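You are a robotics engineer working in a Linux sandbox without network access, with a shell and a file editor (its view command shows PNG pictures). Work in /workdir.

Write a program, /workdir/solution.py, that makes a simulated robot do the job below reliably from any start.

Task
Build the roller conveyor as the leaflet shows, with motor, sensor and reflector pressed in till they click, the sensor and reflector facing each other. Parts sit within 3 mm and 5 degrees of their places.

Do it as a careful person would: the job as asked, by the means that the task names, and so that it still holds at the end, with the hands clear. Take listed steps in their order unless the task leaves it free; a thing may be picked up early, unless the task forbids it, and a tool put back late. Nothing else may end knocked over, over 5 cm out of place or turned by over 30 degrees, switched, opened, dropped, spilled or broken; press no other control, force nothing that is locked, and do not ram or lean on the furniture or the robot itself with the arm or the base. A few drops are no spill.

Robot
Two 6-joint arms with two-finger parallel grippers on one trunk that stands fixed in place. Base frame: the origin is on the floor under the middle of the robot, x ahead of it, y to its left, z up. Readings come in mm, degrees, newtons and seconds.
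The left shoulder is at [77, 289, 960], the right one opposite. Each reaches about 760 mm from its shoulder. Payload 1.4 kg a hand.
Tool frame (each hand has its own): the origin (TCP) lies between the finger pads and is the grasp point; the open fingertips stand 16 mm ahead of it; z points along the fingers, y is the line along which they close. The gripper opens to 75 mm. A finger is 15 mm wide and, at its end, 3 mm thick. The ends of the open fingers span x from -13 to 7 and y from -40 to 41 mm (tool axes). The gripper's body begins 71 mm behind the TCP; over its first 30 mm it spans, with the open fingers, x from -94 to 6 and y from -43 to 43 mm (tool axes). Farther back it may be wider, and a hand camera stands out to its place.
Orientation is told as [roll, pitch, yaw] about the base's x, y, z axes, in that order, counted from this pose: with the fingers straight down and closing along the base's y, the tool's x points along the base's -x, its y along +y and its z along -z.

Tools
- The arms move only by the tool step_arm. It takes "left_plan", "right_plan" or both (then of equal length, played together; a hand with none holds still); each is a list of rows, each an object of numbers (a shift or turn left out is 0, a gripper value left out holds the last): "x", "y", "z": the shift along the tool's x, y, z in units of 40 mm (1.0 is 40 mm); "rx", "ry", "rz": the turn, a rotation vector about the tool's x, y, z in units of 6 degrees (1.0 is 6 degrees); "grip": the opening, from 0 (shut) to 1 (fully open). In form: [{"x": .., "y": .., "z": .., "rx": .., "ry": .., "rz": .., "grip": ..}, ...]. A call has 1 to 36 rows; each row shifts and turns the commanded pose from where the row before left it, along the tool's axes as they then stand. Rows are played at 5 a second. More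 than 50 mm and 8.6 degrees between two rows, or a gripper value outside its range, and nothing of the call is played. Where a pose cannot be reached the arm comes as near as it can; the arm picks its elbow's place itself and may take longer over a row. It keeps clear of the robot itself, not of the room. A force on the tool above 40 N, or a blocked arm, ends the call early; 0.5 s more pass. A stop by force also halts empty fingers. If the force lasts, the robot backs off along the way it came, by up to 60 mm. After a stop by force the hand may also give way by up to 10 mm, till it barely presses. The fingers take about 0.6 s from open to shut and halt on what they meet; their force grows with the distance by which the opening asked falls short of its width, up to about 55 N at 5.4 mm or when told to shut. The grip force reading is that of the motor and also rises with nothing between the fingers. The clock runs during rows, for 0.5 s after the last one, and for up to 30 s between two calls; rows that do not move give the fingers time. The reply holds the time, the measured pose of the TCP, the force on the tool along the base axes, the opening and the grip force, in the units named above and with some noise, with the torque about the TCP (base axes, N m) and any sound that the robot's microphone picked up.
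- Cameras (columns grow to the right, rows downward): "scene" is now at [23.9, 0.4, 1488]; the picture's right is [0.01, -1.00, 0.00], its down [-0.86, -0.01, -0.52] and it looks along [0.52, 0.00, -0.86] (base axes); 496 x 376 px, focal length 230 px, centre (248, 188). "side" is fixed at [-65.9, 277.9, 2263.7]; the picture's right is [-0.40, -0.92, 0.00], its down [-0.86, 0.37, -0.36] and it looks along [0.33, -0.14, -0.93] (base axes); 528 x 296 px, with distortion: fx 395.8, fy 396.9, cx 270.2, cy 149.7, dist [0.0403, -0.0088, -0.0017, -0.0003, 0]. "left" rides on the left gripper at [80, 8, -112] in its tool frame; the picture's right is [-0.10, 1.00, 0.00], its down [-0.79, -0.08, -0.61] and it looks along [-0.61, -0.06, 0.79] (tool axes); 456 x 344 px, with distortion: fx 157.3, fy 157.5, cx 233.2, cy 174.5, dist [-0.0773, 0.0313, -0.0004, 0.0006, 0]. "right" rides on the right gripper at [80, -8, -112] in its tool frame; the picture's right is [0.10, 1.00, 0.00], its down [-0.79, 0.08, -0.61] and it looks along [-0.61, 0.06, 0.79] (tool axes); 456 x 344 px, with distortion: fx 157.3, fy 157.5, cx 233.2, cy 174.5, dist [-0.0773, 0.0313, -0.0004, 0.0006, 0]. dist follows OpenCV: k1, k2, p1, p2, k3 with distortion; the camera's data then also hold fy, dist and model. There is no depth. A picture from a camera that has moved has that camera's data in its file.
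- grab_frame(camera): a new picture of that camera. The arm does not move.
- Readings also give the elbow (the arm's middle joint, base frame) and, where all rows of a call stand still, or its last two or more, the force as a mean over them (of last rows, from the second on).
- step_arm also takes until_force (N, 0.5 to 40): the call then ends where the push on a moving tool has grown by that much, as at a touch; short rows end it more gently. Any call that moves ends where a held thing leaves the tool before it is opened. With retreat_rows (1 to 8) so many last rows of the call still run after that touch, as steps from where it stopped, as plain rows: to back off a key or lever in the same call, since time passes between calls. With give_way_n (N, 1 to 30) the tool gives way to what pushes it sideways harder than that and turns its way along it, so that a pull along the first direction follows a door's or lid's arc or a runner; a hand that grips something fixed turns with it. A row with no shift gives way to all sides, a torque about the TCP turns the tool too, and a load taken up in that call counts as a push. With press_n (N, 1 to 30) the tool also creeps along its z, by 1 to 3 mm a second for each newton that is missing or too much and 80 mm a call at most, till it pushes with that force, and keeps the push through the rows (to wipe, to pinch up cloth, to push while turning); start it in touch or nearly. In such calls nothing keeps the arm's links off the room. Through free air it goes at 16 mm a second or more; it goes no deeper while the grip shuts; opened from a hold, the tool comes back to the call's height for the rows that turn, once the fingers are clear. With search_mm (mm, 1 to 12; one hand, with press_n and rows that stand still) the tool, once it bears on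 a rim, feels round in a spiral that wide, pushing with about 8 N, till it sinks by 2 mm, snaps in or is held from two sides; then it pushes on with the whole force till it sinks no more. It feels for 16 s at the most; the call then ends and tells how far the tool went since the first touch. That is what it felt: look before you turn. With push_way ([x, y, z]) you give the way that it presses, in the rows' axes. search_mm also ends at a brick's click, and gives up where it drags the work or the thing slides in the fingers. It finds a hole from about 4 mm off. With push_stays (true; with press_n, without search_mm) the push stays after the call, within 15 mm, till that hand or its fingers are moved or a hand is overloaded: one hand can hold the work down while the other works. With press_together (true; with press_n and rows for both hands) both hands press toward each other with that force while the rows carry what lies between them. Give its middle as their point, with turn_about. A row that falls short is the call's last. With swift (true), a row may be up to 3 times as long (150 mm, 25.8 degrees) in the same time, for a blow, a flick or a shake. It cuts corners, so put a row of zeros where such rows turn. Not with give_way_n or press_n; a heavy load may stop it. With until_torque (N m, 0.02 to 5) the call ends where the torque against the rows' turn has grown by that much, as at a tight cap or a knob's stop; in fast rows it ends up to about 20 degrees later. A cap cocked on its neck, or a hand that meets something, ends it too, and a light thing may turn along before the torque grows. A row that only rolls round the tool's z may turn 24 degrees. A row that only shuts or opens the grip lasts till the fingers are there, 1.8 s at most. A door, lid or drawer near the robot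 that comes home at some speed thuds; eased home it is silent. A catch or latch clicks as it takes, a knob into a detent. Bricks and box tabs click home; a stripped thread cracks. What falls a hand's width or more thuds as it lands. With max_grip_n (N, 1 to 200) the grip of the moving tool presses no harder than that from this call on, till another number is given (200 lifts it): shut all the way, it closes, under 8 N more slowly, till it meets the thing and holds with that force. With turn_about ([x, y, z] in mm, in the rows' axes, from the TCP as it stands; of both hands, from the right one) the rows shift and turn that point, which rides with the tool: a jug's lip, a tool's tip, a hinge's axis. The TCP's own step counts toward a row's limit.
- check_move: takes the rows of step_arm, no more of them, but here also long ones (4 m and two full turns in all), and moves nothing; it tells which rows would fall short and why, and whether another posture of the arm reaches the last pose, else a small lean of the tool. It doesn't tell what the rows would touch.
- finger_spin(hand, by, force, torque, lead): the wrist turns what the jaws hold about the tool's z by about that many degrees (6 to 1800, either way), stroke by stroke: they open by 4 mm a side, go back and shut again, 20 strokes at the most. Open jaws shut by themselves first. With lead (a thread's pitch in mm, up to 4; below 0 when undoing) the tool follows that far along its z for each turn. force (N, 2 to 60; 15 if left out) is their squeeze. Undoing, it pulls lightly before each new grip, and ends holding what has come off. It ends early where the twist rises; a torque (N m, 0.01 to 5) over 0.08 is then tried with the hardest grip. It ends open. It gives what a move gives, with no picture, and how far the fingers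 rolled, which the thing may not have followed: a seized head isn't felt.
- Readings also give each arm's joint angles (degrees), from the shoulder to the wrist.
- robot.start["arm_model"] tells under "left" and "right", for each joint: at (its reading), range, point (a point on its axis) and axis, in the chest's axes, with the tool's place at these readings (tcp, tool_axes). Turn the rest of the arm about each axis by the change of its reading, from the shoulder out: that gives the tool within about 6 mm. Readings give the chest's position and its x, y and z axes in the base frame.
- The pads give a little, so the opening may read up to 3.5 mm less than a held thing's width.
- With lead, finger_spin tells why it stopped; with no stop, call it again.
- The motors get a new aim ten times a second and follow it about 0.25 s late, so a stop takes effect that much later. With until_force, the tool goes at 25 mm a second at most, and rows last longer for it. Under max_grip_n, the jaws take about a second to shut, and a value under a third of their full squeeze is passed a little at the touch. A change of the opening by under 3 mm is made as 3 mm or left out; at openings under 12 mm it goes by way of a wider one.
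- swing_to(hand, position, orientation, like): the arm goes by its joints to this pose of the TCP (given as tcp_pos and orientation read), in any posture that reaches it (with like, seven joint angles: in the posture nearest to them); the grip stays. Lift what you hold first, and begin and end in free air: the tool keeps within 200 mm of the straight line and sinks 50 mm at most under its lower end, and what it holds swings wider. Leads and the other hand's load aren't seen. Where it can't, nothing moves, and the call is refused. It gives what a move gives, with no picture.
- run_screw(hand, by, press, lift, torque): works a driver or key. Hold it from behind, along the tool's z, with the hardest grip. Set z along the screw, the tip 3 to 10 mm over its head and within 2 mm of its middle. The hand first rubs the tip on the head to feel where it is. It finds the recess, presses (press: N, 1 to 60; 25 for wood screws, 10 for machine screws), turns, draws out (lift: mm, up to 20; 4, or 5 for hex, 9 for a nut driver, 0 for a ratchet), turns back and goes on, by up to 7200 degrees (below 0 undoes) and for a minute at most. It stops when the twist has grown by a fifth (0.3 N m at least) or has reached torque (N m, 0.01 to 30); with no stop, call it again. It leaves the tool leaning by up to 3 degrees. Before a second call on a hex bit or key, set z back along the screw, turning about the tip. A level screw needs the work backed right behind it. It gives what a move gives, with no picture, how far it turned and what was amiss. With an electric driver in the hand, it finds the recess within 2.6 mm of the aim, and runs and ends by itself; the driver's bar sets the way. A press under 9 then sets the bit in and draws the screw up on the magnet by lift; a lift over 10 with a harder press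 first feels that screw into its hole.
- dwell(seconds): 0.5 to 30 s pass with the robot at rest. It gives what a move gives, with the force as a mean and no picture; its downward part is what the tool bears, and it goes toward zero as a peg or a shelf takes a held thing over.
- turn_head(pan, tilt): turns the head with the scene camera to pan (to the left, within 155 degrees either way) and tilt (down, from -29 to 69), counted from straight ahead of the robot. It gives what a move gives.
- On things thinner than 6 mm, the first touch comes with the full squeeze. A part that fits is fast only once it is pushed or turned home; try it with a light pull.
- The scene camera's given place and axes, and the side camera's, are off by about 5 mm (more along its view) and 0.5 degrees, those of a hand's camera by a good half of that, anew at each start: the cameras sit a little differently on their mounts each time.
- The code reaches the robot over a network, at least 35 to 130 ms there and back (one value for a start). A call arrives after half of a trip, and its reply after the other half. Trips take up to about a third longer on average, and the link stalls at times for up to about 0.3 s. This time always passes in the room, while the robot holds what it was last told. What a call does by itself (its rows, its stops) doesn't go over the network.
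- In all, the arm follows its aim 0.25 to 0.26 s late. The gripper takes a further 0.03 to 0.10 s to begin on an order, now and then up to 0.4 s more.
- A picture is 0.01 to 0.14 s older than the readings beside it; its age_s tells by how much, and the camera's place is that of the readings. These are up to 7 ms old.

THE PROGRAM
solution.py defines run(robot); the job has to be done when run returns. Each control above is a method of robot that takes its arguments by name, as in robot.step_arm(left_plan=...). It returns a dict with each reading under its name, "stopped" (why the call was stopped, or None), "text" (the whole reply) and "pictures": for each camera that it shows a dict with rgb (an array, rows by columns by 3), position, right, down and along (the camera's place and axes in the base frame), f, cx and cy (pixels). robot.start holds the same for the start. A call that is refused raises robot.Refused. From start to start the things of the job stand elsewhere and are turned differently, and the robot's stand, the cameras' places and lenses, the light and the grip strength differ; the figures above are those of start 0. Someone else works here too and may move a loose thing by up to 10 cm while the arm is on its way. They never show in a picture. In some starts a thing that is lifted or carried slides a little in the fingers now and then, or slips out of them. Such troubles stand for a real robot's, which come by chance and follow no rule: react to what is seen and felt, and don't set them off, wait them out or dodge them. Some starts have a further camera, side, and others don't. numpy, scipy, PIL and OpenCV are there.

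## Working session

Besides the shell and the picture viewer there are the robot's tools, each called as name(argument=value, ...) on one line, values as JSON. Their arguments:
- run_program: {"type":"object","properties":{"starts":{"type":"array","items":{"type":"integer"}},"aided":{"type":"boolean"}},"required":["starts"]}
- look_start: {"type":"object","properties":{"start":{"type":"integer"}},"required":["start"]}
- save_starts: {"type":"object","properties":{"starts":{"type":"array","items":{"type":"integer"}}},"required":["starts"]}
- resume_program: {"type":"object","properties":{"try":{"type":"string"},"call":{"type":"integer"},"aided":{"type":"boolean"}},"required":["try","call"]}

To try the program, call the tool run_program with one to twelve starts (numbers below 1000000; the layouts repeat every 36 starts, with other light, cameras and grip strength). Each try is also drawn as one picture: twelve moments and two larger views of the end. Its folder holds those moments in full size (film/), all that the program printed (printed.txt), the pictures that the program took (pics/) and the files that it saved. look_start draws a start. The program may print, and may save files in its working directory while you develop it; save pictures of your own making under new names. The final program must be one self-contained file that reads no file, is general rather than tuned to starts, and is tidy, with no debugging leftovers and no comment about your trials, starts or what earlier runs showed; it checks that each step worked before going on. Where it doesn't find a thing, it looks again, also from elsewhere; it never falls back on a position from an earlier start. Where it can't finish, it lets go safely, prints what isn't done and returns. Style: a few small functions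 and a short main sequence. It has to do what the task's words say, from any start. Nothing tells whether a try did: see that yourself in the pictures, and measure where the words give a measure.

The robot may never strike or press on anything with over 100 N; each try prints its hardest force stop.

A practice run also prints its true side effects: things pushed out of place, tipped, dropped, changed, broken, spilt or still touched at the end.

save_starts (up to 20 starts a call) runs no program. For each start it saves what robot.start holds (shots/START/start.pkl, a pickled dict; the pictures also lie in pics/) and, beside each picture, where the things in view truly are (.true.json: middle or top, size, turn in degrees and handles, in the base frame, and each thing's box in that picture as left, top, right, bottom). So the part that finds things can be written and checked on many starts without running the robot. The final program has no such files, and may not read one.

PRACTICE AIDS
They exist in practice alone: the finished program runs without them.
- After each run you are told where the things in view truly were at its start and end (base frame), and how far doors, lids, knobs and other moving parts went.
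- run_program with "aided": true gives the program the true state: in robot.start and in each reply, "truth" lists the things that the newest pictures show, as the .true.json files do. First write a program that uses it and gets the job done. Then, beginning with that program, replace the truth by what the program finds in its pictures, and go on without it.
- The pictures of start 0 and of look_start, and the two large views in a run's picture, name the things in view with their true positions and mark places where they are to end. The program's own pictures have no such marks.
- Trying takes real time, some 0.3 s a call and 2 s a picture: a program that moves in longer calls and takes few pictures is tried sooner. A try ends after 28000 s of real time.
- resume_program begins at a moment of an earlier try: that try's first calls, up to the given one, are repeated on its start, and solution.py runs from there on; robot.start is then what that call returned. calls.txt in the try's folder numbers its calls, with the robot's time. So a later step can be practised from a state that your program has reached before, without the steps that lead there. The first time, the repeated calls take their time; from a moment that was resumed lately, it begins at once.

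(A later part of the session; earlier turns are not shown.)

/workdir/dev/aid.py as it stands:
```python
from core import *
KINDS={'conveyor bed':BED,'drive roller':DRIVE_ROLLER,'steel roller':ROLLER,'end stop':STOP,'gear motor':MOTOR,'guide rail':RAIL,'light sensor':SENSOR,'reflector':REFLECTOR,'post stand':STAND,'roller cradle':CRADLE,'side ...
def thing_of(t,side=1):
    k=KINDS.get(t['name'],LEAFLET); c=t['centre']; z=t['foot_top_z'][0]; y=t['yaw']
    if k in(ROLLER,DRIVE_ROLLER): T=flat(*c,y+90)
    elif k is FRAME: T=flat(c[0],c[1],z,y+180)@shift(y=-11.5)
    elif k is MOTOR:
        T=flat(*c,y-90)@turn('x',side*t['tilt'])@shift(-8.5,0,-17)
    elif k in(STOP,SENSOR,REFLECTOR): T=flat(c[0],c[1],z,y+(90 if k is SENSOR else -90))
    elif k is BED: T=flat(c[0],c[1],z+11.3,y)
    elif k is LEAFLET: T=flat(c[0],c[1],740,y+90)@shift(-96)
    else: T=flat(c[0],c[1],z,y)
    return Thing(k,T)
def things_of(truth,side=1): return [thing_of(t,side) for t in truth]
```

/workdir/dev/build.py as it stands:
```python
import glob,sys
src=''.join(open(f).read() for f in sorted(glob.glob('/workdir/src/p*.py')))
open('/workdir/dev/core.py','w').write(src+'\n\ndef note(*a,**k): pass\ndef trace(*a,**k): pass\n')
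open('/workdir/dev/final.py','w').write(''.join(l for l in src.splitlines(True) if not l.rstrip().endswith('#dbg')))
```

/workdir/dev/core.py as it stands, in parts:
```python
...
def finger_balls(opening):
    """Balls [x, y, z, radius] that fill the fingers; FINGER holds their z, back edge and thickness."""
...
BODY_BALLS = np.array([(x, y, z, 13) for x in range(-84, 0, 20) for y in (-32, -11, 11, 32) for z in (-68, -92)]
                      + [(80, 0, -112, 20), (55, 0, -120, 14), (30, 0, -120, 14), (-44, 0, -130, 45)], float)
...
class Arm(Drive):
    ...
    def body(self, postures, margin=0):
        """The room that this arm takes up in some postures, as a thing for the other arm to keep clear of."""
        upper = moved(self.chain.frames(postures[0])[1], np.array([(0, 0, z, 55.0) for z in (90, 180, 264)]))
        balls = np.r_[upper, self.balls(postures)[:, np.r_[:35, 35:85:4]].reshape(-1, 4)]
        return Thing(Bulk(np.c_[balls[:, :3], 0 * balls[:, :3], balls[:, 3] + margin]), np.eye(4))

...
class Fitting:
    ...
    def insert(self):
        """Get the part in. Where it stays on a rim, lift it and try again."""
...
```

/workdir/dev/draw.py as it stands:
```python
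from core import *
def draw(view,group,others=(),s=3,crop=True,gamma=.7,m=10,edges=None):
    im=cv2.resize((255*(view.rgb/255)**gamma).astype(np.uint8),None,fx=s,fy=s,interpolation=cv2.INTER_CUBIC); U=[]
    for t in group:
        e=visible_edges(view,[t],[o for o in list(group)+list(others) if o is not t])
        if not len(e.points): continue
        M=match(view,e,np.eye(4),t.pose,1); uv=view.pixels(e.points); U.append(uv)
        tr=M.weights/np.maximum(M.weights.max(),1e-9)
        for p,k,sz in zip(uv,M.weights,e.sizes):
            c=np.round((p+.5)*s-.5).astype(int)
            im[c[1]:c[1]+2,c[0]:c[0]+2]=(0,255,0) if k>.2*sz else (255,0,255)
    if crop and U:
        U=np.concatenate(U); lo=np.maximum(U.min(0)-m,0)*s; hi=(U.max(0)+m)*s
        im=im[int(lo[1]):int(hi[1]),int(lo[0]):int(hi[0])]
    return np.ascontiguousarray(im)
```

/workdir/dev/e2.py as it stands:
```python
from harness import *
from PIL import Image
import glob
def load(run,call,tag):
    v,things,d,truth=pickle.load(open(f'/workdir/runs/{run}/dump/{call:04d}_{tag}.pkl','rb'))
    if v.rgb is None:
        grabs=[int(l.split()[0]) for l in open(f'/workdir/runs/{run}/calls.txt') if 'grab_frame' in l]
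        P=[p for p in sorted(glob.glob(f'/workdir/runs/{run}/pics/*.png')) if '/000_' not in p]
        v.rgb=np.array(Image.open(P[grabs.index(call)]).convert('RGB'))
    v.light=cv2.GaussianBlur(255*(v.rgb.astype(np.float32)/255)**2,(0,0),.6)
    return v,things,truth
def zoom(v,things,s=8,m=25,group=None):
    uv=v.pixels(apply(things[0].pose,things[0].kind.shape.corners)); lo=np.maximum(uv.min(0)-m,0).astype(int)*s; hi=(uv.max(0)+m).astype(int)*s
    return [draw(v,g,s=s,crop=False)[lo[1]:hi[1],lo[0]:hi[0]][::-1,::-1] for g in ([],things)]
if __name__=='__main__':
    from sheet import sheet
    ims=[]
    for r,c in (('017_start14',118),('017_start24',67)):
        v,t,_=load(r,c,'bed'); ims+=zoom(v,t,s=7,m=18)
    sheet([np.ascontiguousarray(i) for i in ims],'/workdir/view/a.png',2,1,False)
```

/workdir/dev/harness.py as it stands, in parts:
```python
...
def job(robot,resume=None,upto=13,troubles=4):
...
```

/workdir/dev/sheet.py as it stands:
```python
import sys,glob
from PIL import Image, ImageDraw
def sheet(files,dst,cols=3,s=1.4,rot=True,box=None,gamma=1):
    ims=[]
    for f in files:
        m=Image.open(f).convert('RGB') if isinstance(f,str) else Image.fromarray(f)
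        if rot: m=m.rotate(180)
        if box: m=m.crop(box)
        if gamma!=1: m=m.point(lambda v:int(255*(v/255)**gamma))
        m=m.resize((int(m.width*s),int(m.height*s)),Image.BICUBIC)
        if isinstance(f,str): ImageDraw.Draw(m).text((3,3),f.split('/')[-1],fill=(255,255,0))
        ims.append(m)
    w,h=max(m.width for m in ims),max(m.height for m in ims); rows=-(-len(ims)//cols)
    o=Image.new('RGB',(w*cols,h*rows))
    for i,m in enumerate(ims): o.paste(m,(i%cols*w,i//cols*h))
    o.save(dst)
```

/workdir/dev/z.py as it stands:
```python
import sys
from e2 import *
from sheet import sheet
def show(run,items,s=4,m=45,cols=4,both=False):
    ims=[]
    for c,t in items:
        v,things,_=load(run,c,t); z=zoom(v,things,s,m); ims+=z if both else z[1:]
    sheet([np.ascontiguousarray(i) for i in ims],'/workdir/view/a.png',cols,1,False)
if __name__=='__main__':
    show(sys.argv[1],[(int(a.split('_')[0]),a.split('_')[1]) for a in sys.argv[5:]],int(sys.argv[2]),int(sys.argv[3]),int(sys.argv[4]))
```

```bash
cd /workdir; sed -i 's/np.r_\[:35, 35:85:4\]/np.r_[:51, 51:115:4]/' src/p6_hand.py; cd dev; python build.py; cat > ../solution.py <<'E'
import sys; sys.path.insert(0,'/workdir/dev')
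from harness import job
def run(robot): job(robot,troubles=3)
E
cp ../solution.py stub.py; python -c "
from core import *
print(len(finger_balls(20.)), len(BODY_BALLS))"; cat ../start0/pics/000_scene.true.json | head -c 1500
```

```text
64 44cat: ../start0/pics/000_scene.true.json: No such file or directory
```

View /workdir/start0/pics/000_scene.png

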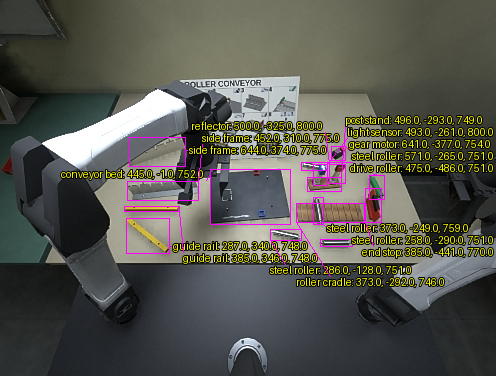

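run_program(starts=[0,24,14], aided=true)

```text
start 0: the program ran to its end; ended at 665 s after 425 calls; force stops 1, the hardest at 44 N; side effects: none; picture: runs/021_start0/film.png
truly, at the start (base frame, mm): conveyor bed middle [445.0, -1.0, 752.0], turned -85.0 degrees; side frame middle [452.0, 310.0, 775.0], turned -82.0 degrees; guide rail middle [287.0, 340.0, 748.0], turned 55.0 degrees; side frame middle [644.0, 374.0, 775.0], turned 116.0 degrees; guide rail middle [385.0, 346.0, 748.0], turned -90.0 degrees; drive roller middle [475.0, -486.0, 751.0], turned 98.0 degrees; steel roller middle [258.0, -290.0, 751.0], turned -180.0 degrees; steel roller middle [286.0, -128.0, 751.0], turned 167.0 degrees; steel roller middle [373.0, -249.0, 759.0], turned -90.0 degrees; steel roller middle [571.0, -265.0, 751.0], turned 166.0 degrees; end stop middle [385.0, -441.0, 770.0], turned -96.0 degrees; gear motor middle [641.0, -377.0, 754.0], turned -37.0 degrees; light sensor middle [493.0, -261.0, 800.0], turned -83.0 degrees; reflector middle [500.0, -325.0, 800.0], turned -83.0 degrees; roller cradle middle [373.0, -292.0, 746.0], turned -90.0 degrees; post stand middle [496.0, -293.0, 749.0], turned -83.0 degrees
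truly, at the end (base frame, mm): conveyor bed middle [445.0, -1.0, 752.0], turned -85.0 degrees; side frame middle [452.0, 310.0, 775.0], turned -82.0 degrees; guide rail middle [287.0, 340.0, 748.0], turned 55.0 degrees; side frame middle [644.0, 374.0, 775.0], turned 116.0 degrees; guide rail middle [385.0, 346.0, 748.0], turned -90.0 degrees; drive roller middle [475.0, -486.0, 751.0], turned 98.0 degrees; steel roller middle [258.0, -290.0, 751.0], turned -180.0 degrees; steel roller middle [286.0, -128.0, 751.0], turned 167.0 degrees; steel roller middle [373.0, -249.0, 759.0], turned -90.0 degrees; steel roller middle [571.0, -265.0, 751.0], turned 166.0 degrees; end stop middle [385.0, -441.0, 770.0], turned -96.0 degrees; gear motor middle [256.0, 169.0, 754.0], turned 90.0 degrees; light sensor middle [493.0, -261.0, 800.0], turned -83.0 degrees; reflector middle [500.0, -325.0, 800.0], turned -83.0 degrees; roller cradle middle [373.0, -292.0, 746.0], turned -90.0 degrees
not finished: 0 too many troubles

start 24: the program ran to its end; ended at 682 s after 395 calls; force stops 0; side effects: conv cradle is still touched; picture: runs/021_start24/film.png
truly, at the start (base frame, mm): conveyor bed middle [517.0, 199.0, 752.0], turned -86.0 degrees; side frame middle [445.0, 500.0, 775.0], turned -100.0 degrees; guide rail middle [340.0, 426.0, 748.0], turned 76.0 degrees; side frame middle [624.0, 504.0, 775.0], turned 20.0 degrees; guide rail middle [327.0, 223.0, 748.0], turned -74.0 degrees; drive roller middle [328.0, 46.0, 751.0], turned 177.0 degrees; steel roller middle [391.0, -260.0, 759.0], turned -80.0 degrees; steel roller middle [710.0, -179.0, 751.0], turned -77.0 degrees; steel roller middle [466.0, -135.0, 751.0], turned 176.0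 degrees; steel roller middle [284.0, 56.0, 751.0], turned -3.0 degrees; end stop middle [625.0, -266.0, 770.0], turned -74.0 degrees; gear motor middle [591.0, 16.0, 757.0], turned -84.0 degrees; light sensor middle [539.0, -123.0, 800.0], turned -93.0 degrees; reflector middle [535.0, -188.0, 800.0], turned -93.0 degrees; roller cradle middle [376.0, -172.0, 746.0], turned -80.0 degrees; post stand middle [537.0, -156.0, 749.0], turned -93.0 degrees
truly, at the end (base frame, mm): conveyor bed middle [517.0, 199.0, 752.0], turned -86.0 degrees; side frame middle [575.0, 204.0, 786.0], turned 94.0 degrees; guide rail middle [340.0, 426.0, 748.0], turned 76.0 degrees; side frame middle [459.0, 195.0, 786.0], turned -86.0 degrees; guide rail middle [327.0, 223.0, 748.0], turned -74.0 degrees; drive roller middle [512.0, 279.0, 796.0], turned -86.0 degrees; steel roller middle [392.0, -264.0, 759.0], turned -80.0 degrees; steel roller middle [521.0, 160.0, 796.0], turned -86.0 degrees; steel roller middle [515.0, 199.0, 796.0], turned -85.0 degrees; steel roller middle [516.0, 239.0, 796.0], turned 94.0 degrees; end stop middle [625.0, -266.0, 770.0], turned -74.0 degrees; gear motor middle [519.0, 279.0, 768.0], turned -85.0 degrees; light sensor middle [539.0, -123.0, 800.0], turned -93.0 degrees; reflector middle [535.0, -188.0, 800.0], turned -93.0 degrees; roller cradle middle [378.0, -177.0, 746.0], turned -80.0 degrees; post stand middle [537.0, -156.0, 749.0], turned -93.0 degrees
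not finished: 7 too many troubles

start 14: the program ran to its end; ended at 204 s after 91 calls; force stops 0; side effects: conv motor is still touched; picture: runs/021_start14/film.png
truly, at the start (base frame, mm): conveyor bed middle [515.0, 98.0, 752.0], turned -92.0 degrees; side frame middle [455.0, 451.0, 775.0], turned -108.0 degrees; guide rail middle [359.0, 254.0, 748.0], turned -91.0 degrees; side frame middle [725.0, 411.0, 775.0], turned -17.0 degrees; guide rail middle [296.0, 242.0, 748.0], turned 84.0 degrees; drive roller middle [292.0, -74.0, 751.0], turned 158.0 degrees; steel roller middle [396.0, -413.0, 751.0], turned -56.0 degrees; steel roller middle [327.0, 57.0, 751.0], turned -13.0 degrees; steel roller middle [420.0, -146.0, 759.0], turned -79.0 degrees; steel roller middle [312.0, -194.0, 751.0], turned 24.0 degrees; end stop middle [608.0, -381.0, 770.0], turned -77.0 degrees; gear motor middle [726.0, -323.0, 754.0], turned -48.0 degrees; light sensor middle [546.0, -202.0, 800.0], turned -90.0 degrees; reflector middle [546.0, -267.0, 800.0], turned -90.0 degrees; roller cradle middle [428.0, -188.0, 746.0], turned -79.0 degrees; post stand middle [546.0, -234.0, 749.0], turned -90.0 degrees
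truly, at the end (base frame, mm): conveyor bed middle [515.0, 98.0, 752.0], turned -92.0 degrees; side frame middle [455.0, 451.0, 775.0], turned -108.0 degrees; guide rail middle [359.0, 254.0, 748.0], turned -91.0 degrees; side frame middle [725.0, 411.0, 775.0], turned -17.0 degrees; guide rail middle [296.0, 242.0, 748.0], turned 84.0 degrees; drive roller middle [292.0, -74.0, 751.0], turned 158.0 degrees; steel roller middle [396.0, -413.0, 751.0], turned -56.0 degrees; steel roller middle [327.0, 57.0, 751.0], turned -13.0 degrees; steel roller middle [420.0, -146.0, 759.0], turned -79.0 degrees; steel roller middle [312.0, -194.0, 751.0], turned 24.0 degrees; end stop middle [608.0, -381.0, 770.0], turned -77.0 degrees; gear motor middle [744.0, -392.0, 754.0], turned 174.0 degrees; light sensor middle [546.0, -202.0, 800.0], turned -90.0 degrees; reflector middle [546.0, -267.0, 800.0], turned -90.0 degrees; post stand middle [546.0, -234.0, 749.0], turned -90.0 degrees; conveyor leaflet middle [768.0, -28.0, 873.0], turned -99.0 degrees
not finished: 0 too many troubles
```

```bash
cd /workdir/runs; grep -v "^[0-9]* [0-9]*s \(find\|refresh\|twins\)" 021_start0/notes.txt | cut -c1-200 | head -230
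```

```text
46 126s spot [565.0 -360.0 755.0] True
46 126s STEP 0 motor
48 132s take motor 22.29 1 122 60.00
50 143s TROUBLE the motor is not where it was
55 154s take motor 4.16 1 37 67.00
59 163s close 30 0.66 107.55 [2.2 4.0 -2.5 -0.0 0.0 -0.9]
59 163s close 30 0.54 212.87 [0.6 1.7 -1.1 -0.0 -0.1 -0.7]
61 165s close 0 0.51 109.14 [2.2 3.2 -1.2 -0.3 -0.0 -1.6]
61 165s close 0 0.48 324.50 [0.3 1.0 -0.3 0.1 0.2 -0.1]
63 168s gripped 55.40 57 [-0.7 0.2 -0.2 -0.5 0.5 -0.2]
65 170s load 0.60 95.46 [-2.0 -0.2 0.4 -0.1 1.4 0.5] 55.40
67 179s watch 4.78 321.64 93.81
68 188s corner [-3.9 0.5 4.4 -0.3] 0
70 188s view 0.68 195.23 [-3.2 4.5 -0.9 -0.1 -0.3 0.2]
70 188s view 0.70 274.17 [2.6 0.7 -0.6 0.4 0.9 -0.9]
70 188s load 0.49 114.76 [2.3 -0.2 -0.4 -0.1 -0.5 0.0] 55.40
70 188s bed [0.1 -8.0 26.7 0.2 1.3 -0.5] true [-72.7 7.3 41.7] err [0.8 1.6 1.9]
70 188s side 
73 190s view 0.65 175.48 [-1.7 4.9 -0.5 -0.1 -0.2 0.1]
73 190s view 0.75 265.78 [-0.2 1.3 -1.7 -0.1 -0.0 0.1]
73 190s load 0.48 118.96 [1.0 -0.0 -0.6 0.2 0.4 -0.3] 55.40
73 190s bed [1.0 -1.3 14.5 -2.1 1.5 0.2] true [-80.5 9.0 29.7] err [1.1 1.0 1.6]
73 190s side 
76 194s aimed [-0.9 -0.7 -1.8 -0.4 0.1 -0.1]
77 195s landed [1.6 1.5 6.1 -1.4 1.4 0.2] 4.60
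78 197s slid [15.3 11.6 8.2 0.5 -1.6 0.7]
79 200s upright [18.2 11.2 -2.1 -0.2 -0.5 0.2]
81 200s view 0.42 191.49 [-4.4 -0.5 -6.1 -1.9 -0.9 1.3]
81 200s view 0.76 262.77 [-0.2 1.1 -1.7 -0.1 0.0 0.1]
81 200s load 0.40 109.32 [0.9 -0.2 -0.4 0.1 0.1 -0.2] 55.40
81 200s bed [21.5 15.8 3.8 1.7 0.0 -0.8] true [-95.2 25.4 21.7] err [-0.0 4.6 -0.8]
81 200s side 
81 200s sunk 3.00 3.85
82 202s press 12 [24.3 16.7 7.6 2.2 -0.6 -0.8]
83 203s press 18 [24.0 17.2 10.1 2.1 -0.7 -0.6]
84 205s press 24 [19.3 13.4 4.8 1.1 0.5 -0.7]
85 207s EVENT step_arm [stopped in row 6 (right hand): the arm was blocked; the commanded pose is now the measured one]
87 210s corner [-3.7 1.0 4.8 -0.3] 0
89 210s view 0.59 197.35 [4.2 5.7 0.6 0.0 -0.3 -0.1]
89 210s view 0.71 272.15 [-1.4 1.9 -2.2 -0.4 -0.4 0.6]
89 210s load 0.37 112.18 [0.8 0.1 -0.7 -0.2 1.0 -0.3] 55.40
89 210s bed [17.4 11.6 4.2 0.1 -1.3 0.8] true [-93.3 24.3 19.7] err [1.6 1.2 1.8]
89 210s side 
92 215s aimed [-4.6 -1.8 -4.6 -0.3 1.5 -0.5]
93 216s landed [-3.1 -3.9 3.1 -2.8 2.6 -0.2] 4.60
94 218s slid [-3.4 -1.6 3.0 -2.8 2.4 0.1]
95 221s upright [-4.9 -5.5 2.6 -1.1 0.3 -0.2]
97 221s view 0.60 166.58 [-0.9 2.3 -0.9 0.2 0.2 0.1]
97 221s view 0.74 250.12 [-1.0 1.7 -2.2 -0.3 -0.5 0.7]
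97 221s load 0.48 99.29 [-1.3 0.1 0.5 0.1 0.1 0.0] 55.40
97 221s bed [0.5 -0.5 3.3 -1.4 -0.1 -0.5] true [-81.6 8.1 17.7] err [1.7 0.8 2.6]
97 221s side 
97 221s sunk 2.85 3.65
98 223s press 12 [-1.7 -3.2 0.7 -2.1 -0.4 -0.2]
99 225s press 18 [-3.6 -4.8 -0.7 -2.4 -0.3 0.3]
100 227s press 24 [-5.7 -6.4 -2.6 -2.9 -0.2 0.4]
101 228s EVENT step_arm [stopped in row 5 (right hand): the arm was blocked; the commanded pose is now the measured one]
103 231s corner [-4.1 0.5 4.4 -0.3] 3
105 231s view 0.62 167.05 [-1.1 2.4 -0.3 0.1 0.1 0.3]
105 231s view 0.74 245.87 [-1.1 1.7 -2.2 -0.3 -0.5 0.7]
105 231s load 0.46 99.85 [0.1 0.0 -0.2 0.3 0.1 -0.1] 55.40
105 231s bed [-0.9 -0.8 3.8 -1.6 -0.7 0.3] true [-80.6 7.1 18.7] err [0.9 0.3 2.2]
105 231s side 
108 236s aimed [4.1 3.3 3.7 1.3 -0.1 0.7]
109 238s landed [-4.7 -1.1 3.1 2.1 2.8 -0.3] 4.60
110 240s slid [-3.3 -3.1 2.1 1.8 2.5 -0.3]
111 241s upright [-4.4 -1.9 2.8 0.8 0.4 0.0]
113 241s view 0.62 162.50 [-0.3 0.6 -1.3 -0.2 -0.1 0.1]
113 241s view 0.72 236.22 [-0.9 1.8 -2.7 -0.4 -0.5 0.7]
113 241s load 0.45 113.54 [-0.3 0.1 0.4 -0.3 -0.4 0.1] 55.40
113 241s bed [-5.0 0.8 3.6 1.4 1.0 0.2] true [-82.1 3.1 18.7] err [1.6 0.7 1.8]
113 241s side 
113 241s sunk 2.64 4.30
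114 243s press 12 [-6.7 -1.9 1.8 0.9 1.0 0.1]
115 245s press 18 [-8.2 -3.1 -0.2 0.7 1.1 0.1]
116 247s press 24 [-10.8 -4.4 -3.7 0.6 1.2 -0.0]
117 248s EVENT step_arm [stopped in row 4 (right hand): the arm was blocked; the commanded pose is now the measured one]
119 251s corner [-4.0 0.5 4.4 -0.3] 3
121 251s view 0.62 160.10 [-1.8 2.9 -0.4 0.2 -0.1 0.2]
121 251s view 0.73 227.23 [-0.8 1.7 -2.9 -0.5 -0.6 0.6]
121 251s load 0.47 100.21 [0.8 0.0 -0.7 -0.3 2.3 0.1] 55.40
121 251s bed [-8.0 -4.2 4.3 -1.3 1.7 -0.3] true [-78.3 -0.2 18.7] err [2.1 1.3 2.4]
121 251s side 
124 255s aimed [1.8 1.7 2.6 0.8 0.4 0.3]
125 257s landed [-4.0 -2.4 3.0 2.0 2.7 0.1] 4.60
126 259s slid [-2.9 -4.3 2.2 1.8 2.4 0.0]
127 260s upright [-3.9 -2.8 2.9 0.9 0.5 0.3]
129 260s view 0.62 161.00 [-0.3 0.7 -1.2 -0.1 -0.1 0.1]
129 260s view 0.71 230.86 [-1.1 2.0 -2.4 -0.4 -0.6 0.7]
129 260s load 0.45 109.87 [-1.5 0.1 0.3 0.3 0.1 -0.4] 55.40
129 260s bed [-5.1 1.6 3.6 1.0 0.3 0.8] true [-82.1 3.1 18.7] err [0.7 0.4 1.9]
129 260s side 
129 260s sunk 3.19 3.92
131 263s corner [-4.2 0.5 4.4 -0.3] 0
133 263s view 0.62 164.94 [-1.3 2.8 -0.4 0.2 -0.1 0.2]
133 263s view 0.73 222.11 [-1.1 1.9 -2.5 -0.4 -0.6 0.7]
133 263s load 0.47 104.28 [1.5 -0.0 -0.5 -0.1 0.2 0.1] 55.40
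133 263s bed [-8.0 -2.8 4.9 0.3 1.5 0.9] true [-79.3 -0.1 19.7] err [2.0 1.1 2.0]
133 263s side 
136 268s aimed [-0.4 -1.1 -2.4 -1.6 0.0 -0.2]
137 270s landed [-0.8 -1.3 3.9 -1.7 2.2 0.1] 4.60
138 271s slid [1.2 0.2 3.7 -1.5 1.7 0.2]
139 273s upright [1.2 -1.9 3.2 -0.5 0.6 -0.1]
141 273s view 0.60 166.91 [0.1 1.5 -0.9 0.3 0.3 0.1]
141 273s view 0.71 244.73 [-1.1 2.1 -2.3 -0.4 -0.6 0.7]
141 273s load 0.46 99.97 [-0.7 0.0 0.3 -0.0 -0.2 -0.1] 55.40
141 273s bed [0.2 0.5 3.3 -0.5 0.4 0.2] true [-81.5 9.1 17.7] err [0.9 -0.2 2.6]
141 273s side 
141 273s sunk 2.89 3.50
142 275s press 12 [-1.0 -2.5 0.8 -1.1 0.2 0.4]
143 277s press 18 [-2.1 -3.8 0.1 -1.4 0.2 0.6]
144 279s press 24 [-4.5 -5.9 -2.3 -1.9 0.4 0.7]
145 281s EVENT step_arm [stopped in row 6 (right hand): the arm was blocked; the commanded pose is now the measured one]
147 283s corner [-4.2 0.5 4.4 -0.3] 0
149 283s view 0.62 168.70 [-1.7 2.2 -0.5 0.1 -0.1 0.2]
149 283s view 0.72 238.45 [-1.2 2.0 -2.1 -0.4 -0.5 0.7]
149 283s load 0.49 94.82 [-0.2 -0.0 -0.2 -0.0 0.1 -0.3] 55.40
149 283s bed [0.2 -0.2 3.4 -0.4 0.3 1.1] true [-80.7 8.0 18.7] err [0.6 0.7 1.7]
149 283s side 
152 289s aimed [-0.2 1.5 -0.2 -0.1 -0.2 0.1]
153 290s landed [-0.7 -1.1 3.2 -2.0 2.0 0.1] 4.60
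154 292s slid [0.5 0.2 3.3 -1.9 1.8 0.3]
155 294s upright [1.3 -2.0 3.4 -0.7 0.2 -0.2]
157 294s view 0.61 166.05 [-0.6 1.8 -0.5 0.2 0.2 0.1]
157 294s view 0.73 246.20 [-1.0 2.0 -2.3 -0.4 -0.6 0.7]
157 294s load 0.48 97.52 [-0.4 0.1 0.4 -0.3 -0.4 -0.0] 55.40
157 294s bed [0.3 -0.7 3.3 -0.5 0.4 0.1] true [-80.5 9.1 18.7] err [1.0 -0.1 1.6]
157 294s side 
157 294s sunk 2.96 3.60
158 296s press 12 [-1.4 -3.8 0.5 -1.2 0.3 0.2]
159 298s press 18 [-1.9 -4.9 -0.5 -1.4 0.3 0.2]
160 300s press 24 [-5.8 -7.3 -6.2 -2.0 0.9 0.2]
161 301s EVENT step_arm [stopped in row 5 (right hand): the arm was blocked; the commanded pose is now the measured one]
163 304s corner [-4.2 0.5 4.4 -0.3] 3
165 304s view 0.67 150.09 [-1.3 2.6 -0.6 0.1 0.1 0.3]
165 304s view 0.72 237.03 [-0.9 2.1 -2.4 -0.4 -0.6 0.7]
165 304s load 0.40 107.64 [0.2 -0.2 -0.3 0.1 1.4 -0.2] 55.40
165 304s bed [-1.8 -4.7 3.1 -2.6 0.6 0.2] true [-76.6 6.7 18.7] err [0.6 0.2 1.4]
165 304s side 
168 309s aimed [2.8 1.7 2.8 1.1 -0.6 -0.1]
169 311s landed [-2.3 1.4 3.0 2.3 2.4 0.2] 4.60
170 312s slid [1.7 -1.8 2.1 2.1 1.8 -0.1]
171 314s upright [0.9 -0.4 2.8 0.9 0.4 0.4]
173 314s view 0.61 165.06 [-0.7 1.0 -1.3 -0.2 -0.1 0.2]
173 314s view 0.74 233.88 [-0.9 2.1 -2.4 -0.4 -0.6 0.7]
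173 314s load 0.42 107.85 [0.8 0.1 -0.5 -0.2 -0.5 -0.1] 55.40
173 314s bed [0.4 1.3 3.8 1.6 0.8 0.7] true [-82.6 9.2 18.7] err [1.6 -0.0 2.0]
173 314s side 
173 314s sunk 2.83 4.46
175 317s corner [-4.2 0.5 4.4 -0.3] 3
177 317s view 0.61 167.42 [-1.1 2.6 -0.2 0.1 -0.1 0.1]
177 317s view 0.74 231.11 [-1.3 2.1 -2.1 -0.4 -0.5 0.7]
177 317s load 0.49 97.51 [-0.7 0.0 0.3 -0.0 0.2 -0.1] 55.40
177 317s bed [-0.8 0.3 3.5 1.1 1.3 1.0] true [-80.7 7.0 18.7] err [0.6 1.0 1.7]
177 317s side 
180 321s aimed [3.0 2.5 4.4 1.2 -0.0 -0.1]
181 323s landed [-2.1 -0.0 6.6 1.8 2.3 0.0] 4.60
182 325s slid [7.5 -13.1 2.8 -0.5 0.6 -1.3]
183 326s upright [8.2 -13.8 2.9 -0.2 -0.2 -0.2]
185 326s view 0.81 121.17 [0.1 0.6 -1.0 0.0 0.1 -0.0]
185 326s view 0.72 252.91 [-1.3 2.3 -1.5 -0.3 -0.5 0.8]
185 326s load 0.39 111.63 [0.1 0.2 -0.1 -0.3 -0.1 0.0] 55.40
185 326s bed [6.8 -10.8 3.9 -0.1 0.1 -0.1] true [-69.9 15.2 18.7] err [0.7 0.2 2.3]
185 326s side 
185 326s sunk 3.77 3.89
187 329s corner [-4.2 0.5 4.4 -0.3] 0
189 329s view 0.73 135.17 [-0.4 2.7 -0.3 0.2 0.0 0.1]
189 329s view 0.73 260.03 [-1.2 2.2 -1.8 -0.3 -0.5 0.7]
189 329s load 0.43 109.47 [0.1 -0.1 -0.0 -0.1 0.8 -0.0] 55.40
189 329s bed [3.6 -13.5 9.8 -1.4 1.2 -0.0] true [-68.2 12.0 24.7] err [1.3 0.5 2.0]
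189 329s side 
192 334s aimed [0.2 -0.2 -2.4 -0.8 -0.3 0.3]
193 335s landed [-3.4 -1.6 3.4 -2.2 2.7 0.0] 4.60
194 337s slid [7.4 6.7 5.0 -0.5 -0.2 0.8]
195 339s upright [10.5 6.0 4.0 -0.1 -0.8 0.3]
197 339s view 0.63 177.06 [-1.5 3.1 -0.5 -0.1 -0.2 -0.1]
197 339s view 0.73 246.51 [-1.2 2.3 -2.2 -0.4 -0.6 0.7]
197 339s load 0.38 108.38 [1.1 -0.1 0.1 0.3 -3.0 -0.1] 55.40
197 339s bed [12.2 6.3 4.2 3.3 -0.8 0.8] true [-88.6 19.9 19.7] err [3.2 0.6 1.6]
197 339s side 
197 339s sunk 2.96 5.35
199 342s corner [-4.2 0.4 4.4 -0.3] 0
201 342s view 0.64 182.45 [-1.0 4.1 0.1 0.0 -0.1 0.0]
201 342s view 0.73 261.03 [-1.5 2.2 -2.0 -0.3 -0.5 0.7]
201 342s load 0.42 111.79 [-0.3 0.2 0.1 -0.3 -0.9 -0.2] 55.40
201 342s bed [11.5 7.2 10.0 3.8 -0.3 1.0] true [-88.6 19.9 25.7] err [2.4 0.0 1.3]
201 342s side 
204 347s aimed [-0.8 -1.9 -3.8 -0.8 0.6 0.1]
205 348s landed [-2.5 -1.4 2.1 -2.4 2.3 -0.1] 4.60
206 350s slid [-1.4 -0.6 2.1 -2.2 2.0 0.3]
207 352s upright [-1.0 -4.0 1.4 -0.8 0.3 -0.0]
209 352s view 0.63 161.55 [-0.4 1.8 -0.9 0.2 0.2 -0.1]
209 352s view 0.72 240.43 [-0.8 2.2 -2.3 -0.4 -0.5 0.7]
209 352s load 0.49 92.24 [-0.6 -0.1 0.4 0.2 -0.4 -0.1] 55.40
209 352s bed [-0.8 -0.2 1.9 -0.6 -0.0 0.2] true [-80.6 7.1 17.7] err [0.7 0.6 1.2]
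209 352s side 
209 352s sunk 1.71 2.01
210 354s press 12 [-2.5 -3.1 -0.3 -1.4 -0.1 0.3]
211 356s press 18 [-3.8 -3.4 -2.0 -1.6 -0.0 0.4]
212 358s press 24 [-5.4 -5.3 -5.8 -2.0 0.4 0.4]
213 360s EVENT step_arm [stopped in row 6 (right hand): the arm was blocked; the commanded pose is now the measured one]
215 362s corner [-4.2 0.5 4.4 -0.3] 3
217 362s view 0.61 162.11 [-0.7 3.0 -0.4 0.1 0.3 0.3]
217 362s view 0.72 239.55 [-0.8 2.1 -2.3 -0.4 -0.5 0.7]
217 362s load 0.47 86.10 [0.3 0.0 -0.7 -0.0 3.2 -0.1] 55.40
217 362s bed [-1.0 -4.3 0.5 -4.7 -0.1 -0.0] true [-77.6 7.8 16.7] err [0.4 -0.3 0.8]
217 362s side 
220 368s aimed [4.6 2.5 2.3 0.5 -1.6 -0.3]
221 369s landed [-8.4 -0.7 3.1 1.8 3.5 0.3] 4.60
222 371s slid [-5.6 -4.4 2.0 1.7 3.0 0.4]
223 373s upright [-7.1 -2.5 3.0 0.7 0.4 0.2]
225 373s view 0.62 161.55 [-1.9 1.7 -0.8 -0.2 -0.3 0.1]
225 373s view 0.74 222.74 [-0.9 2.0 -2.5 -0.4 -0.6 0.7]
225 373s load 0.43 94.73 [-0.4 0.1 -0.2 -0.1 1.4 0.0] 55.40
225 373s bed [-5.8 -0.7 3.9 -0.4 1.2 0.3] true [-80.1 2.0 19.7] err [0.6 1.1 1.1]
225 373s side 
225 373s sunk 3.05 4.39
227 376s corner [-4.2 0.5 4.4 -0.3] 3
229 376s view 0.65 164.62 [-1.3 3.8 -0.0 0.3 -0.0 0.3]
229 376s view 0.73 226.36 [-0.9 2.0 -2.5 -0.4 -0.6 0.7]
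229 376s load 0.42 111.55 [0.5 -0.1 -0.3 -0.1 1.2 0.2] 55.40
229 376s bed [-13.4 -6.8 7.5 -2.9 3.1 0.1] true [-75.6 -4.4 22.7] err [1.6 0.4 1.4]
229 376s side 
232 381s aimed [1.4 -0.1 -2.4 0.2 -0.2 -0.4]
233 382s landed [-1.2 1.0 8.4 2.5 1.7 0.2] 4.60
234 384s slid [8.1 -12.0 2.9 0.5 0.1 -0.9]
235 386s upright [8.8 -12.8 2.0 0.1 -0.5 0.1]
237 386s view 0.78 124.26 [-0.0 1.1 -1.7 -0.3 -0.0 -0.0]
237 386s view 0.72 244.75 [-1.1 2.3 -1.9 -0.4 -0.6 0.7]
237 386s load 0.37 108.93 [0.8 0.2 -0.1 -0.2 -0.4 0.1] 55.40
```

```bash
cd /workdir/dev; grep "twins\|refresh" ../runs/021_start0/notes.txt | head -20 | cut -c1-160; python - <<'E'
from z import *
show('021_start0',[(61,'close'),(65,'load'),(141,'bed'),(141,'side')],5,30,4,True)
E
```

```text
48 132s twins 0.93 [0.62 0.55 1.02]
48 132s refresh motor 1.00 1.02 12.19 off [6.4 3.8 -5.4]
50 143s twins -0.29 []
50 143s refresh motor 1.00 0.84 60.49 off [10.5 -1.9 -4.6]
55 154s twins 0.36 [0.66 0.55 0.54]
55 154s refresh motor 1.00 0.66 35.95 off [1.3 -1.2 0.0]
55 154s refresh steel roller 1.00 0.87 13.96 off [-0.1 -3.9 0.8]
57 160s twins 0.96 []
57 160s refresh motor 1.00 0.96 3.72 off [2.3 0.2 -2.9]
57 160s refresh stand 0.75 0.92 4.19 off [2.1 4.2 -2.3]
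57 160s refresh sensor 0.84 0.74 4.05 off [2.5 5.3 -3.8]
57 160s refresh reflector 1.00 0.43 5.16 off [3.3 2.7 -2.5]
57 160s refresh steel roller 1.00 0.78 1.66 off [-1.0 -5.3 0.4]
422 656s twins 0.68 [0.64 0.64 0.51]
422 656s refresh motor 1.00 0.68 5.72 off [-6.6 6.7 -0.5]
425 665s twins 0.47 []
425 665s refresh motor 1.00 0.79 36.68 off [-1.1 5.3 -2.8]
```

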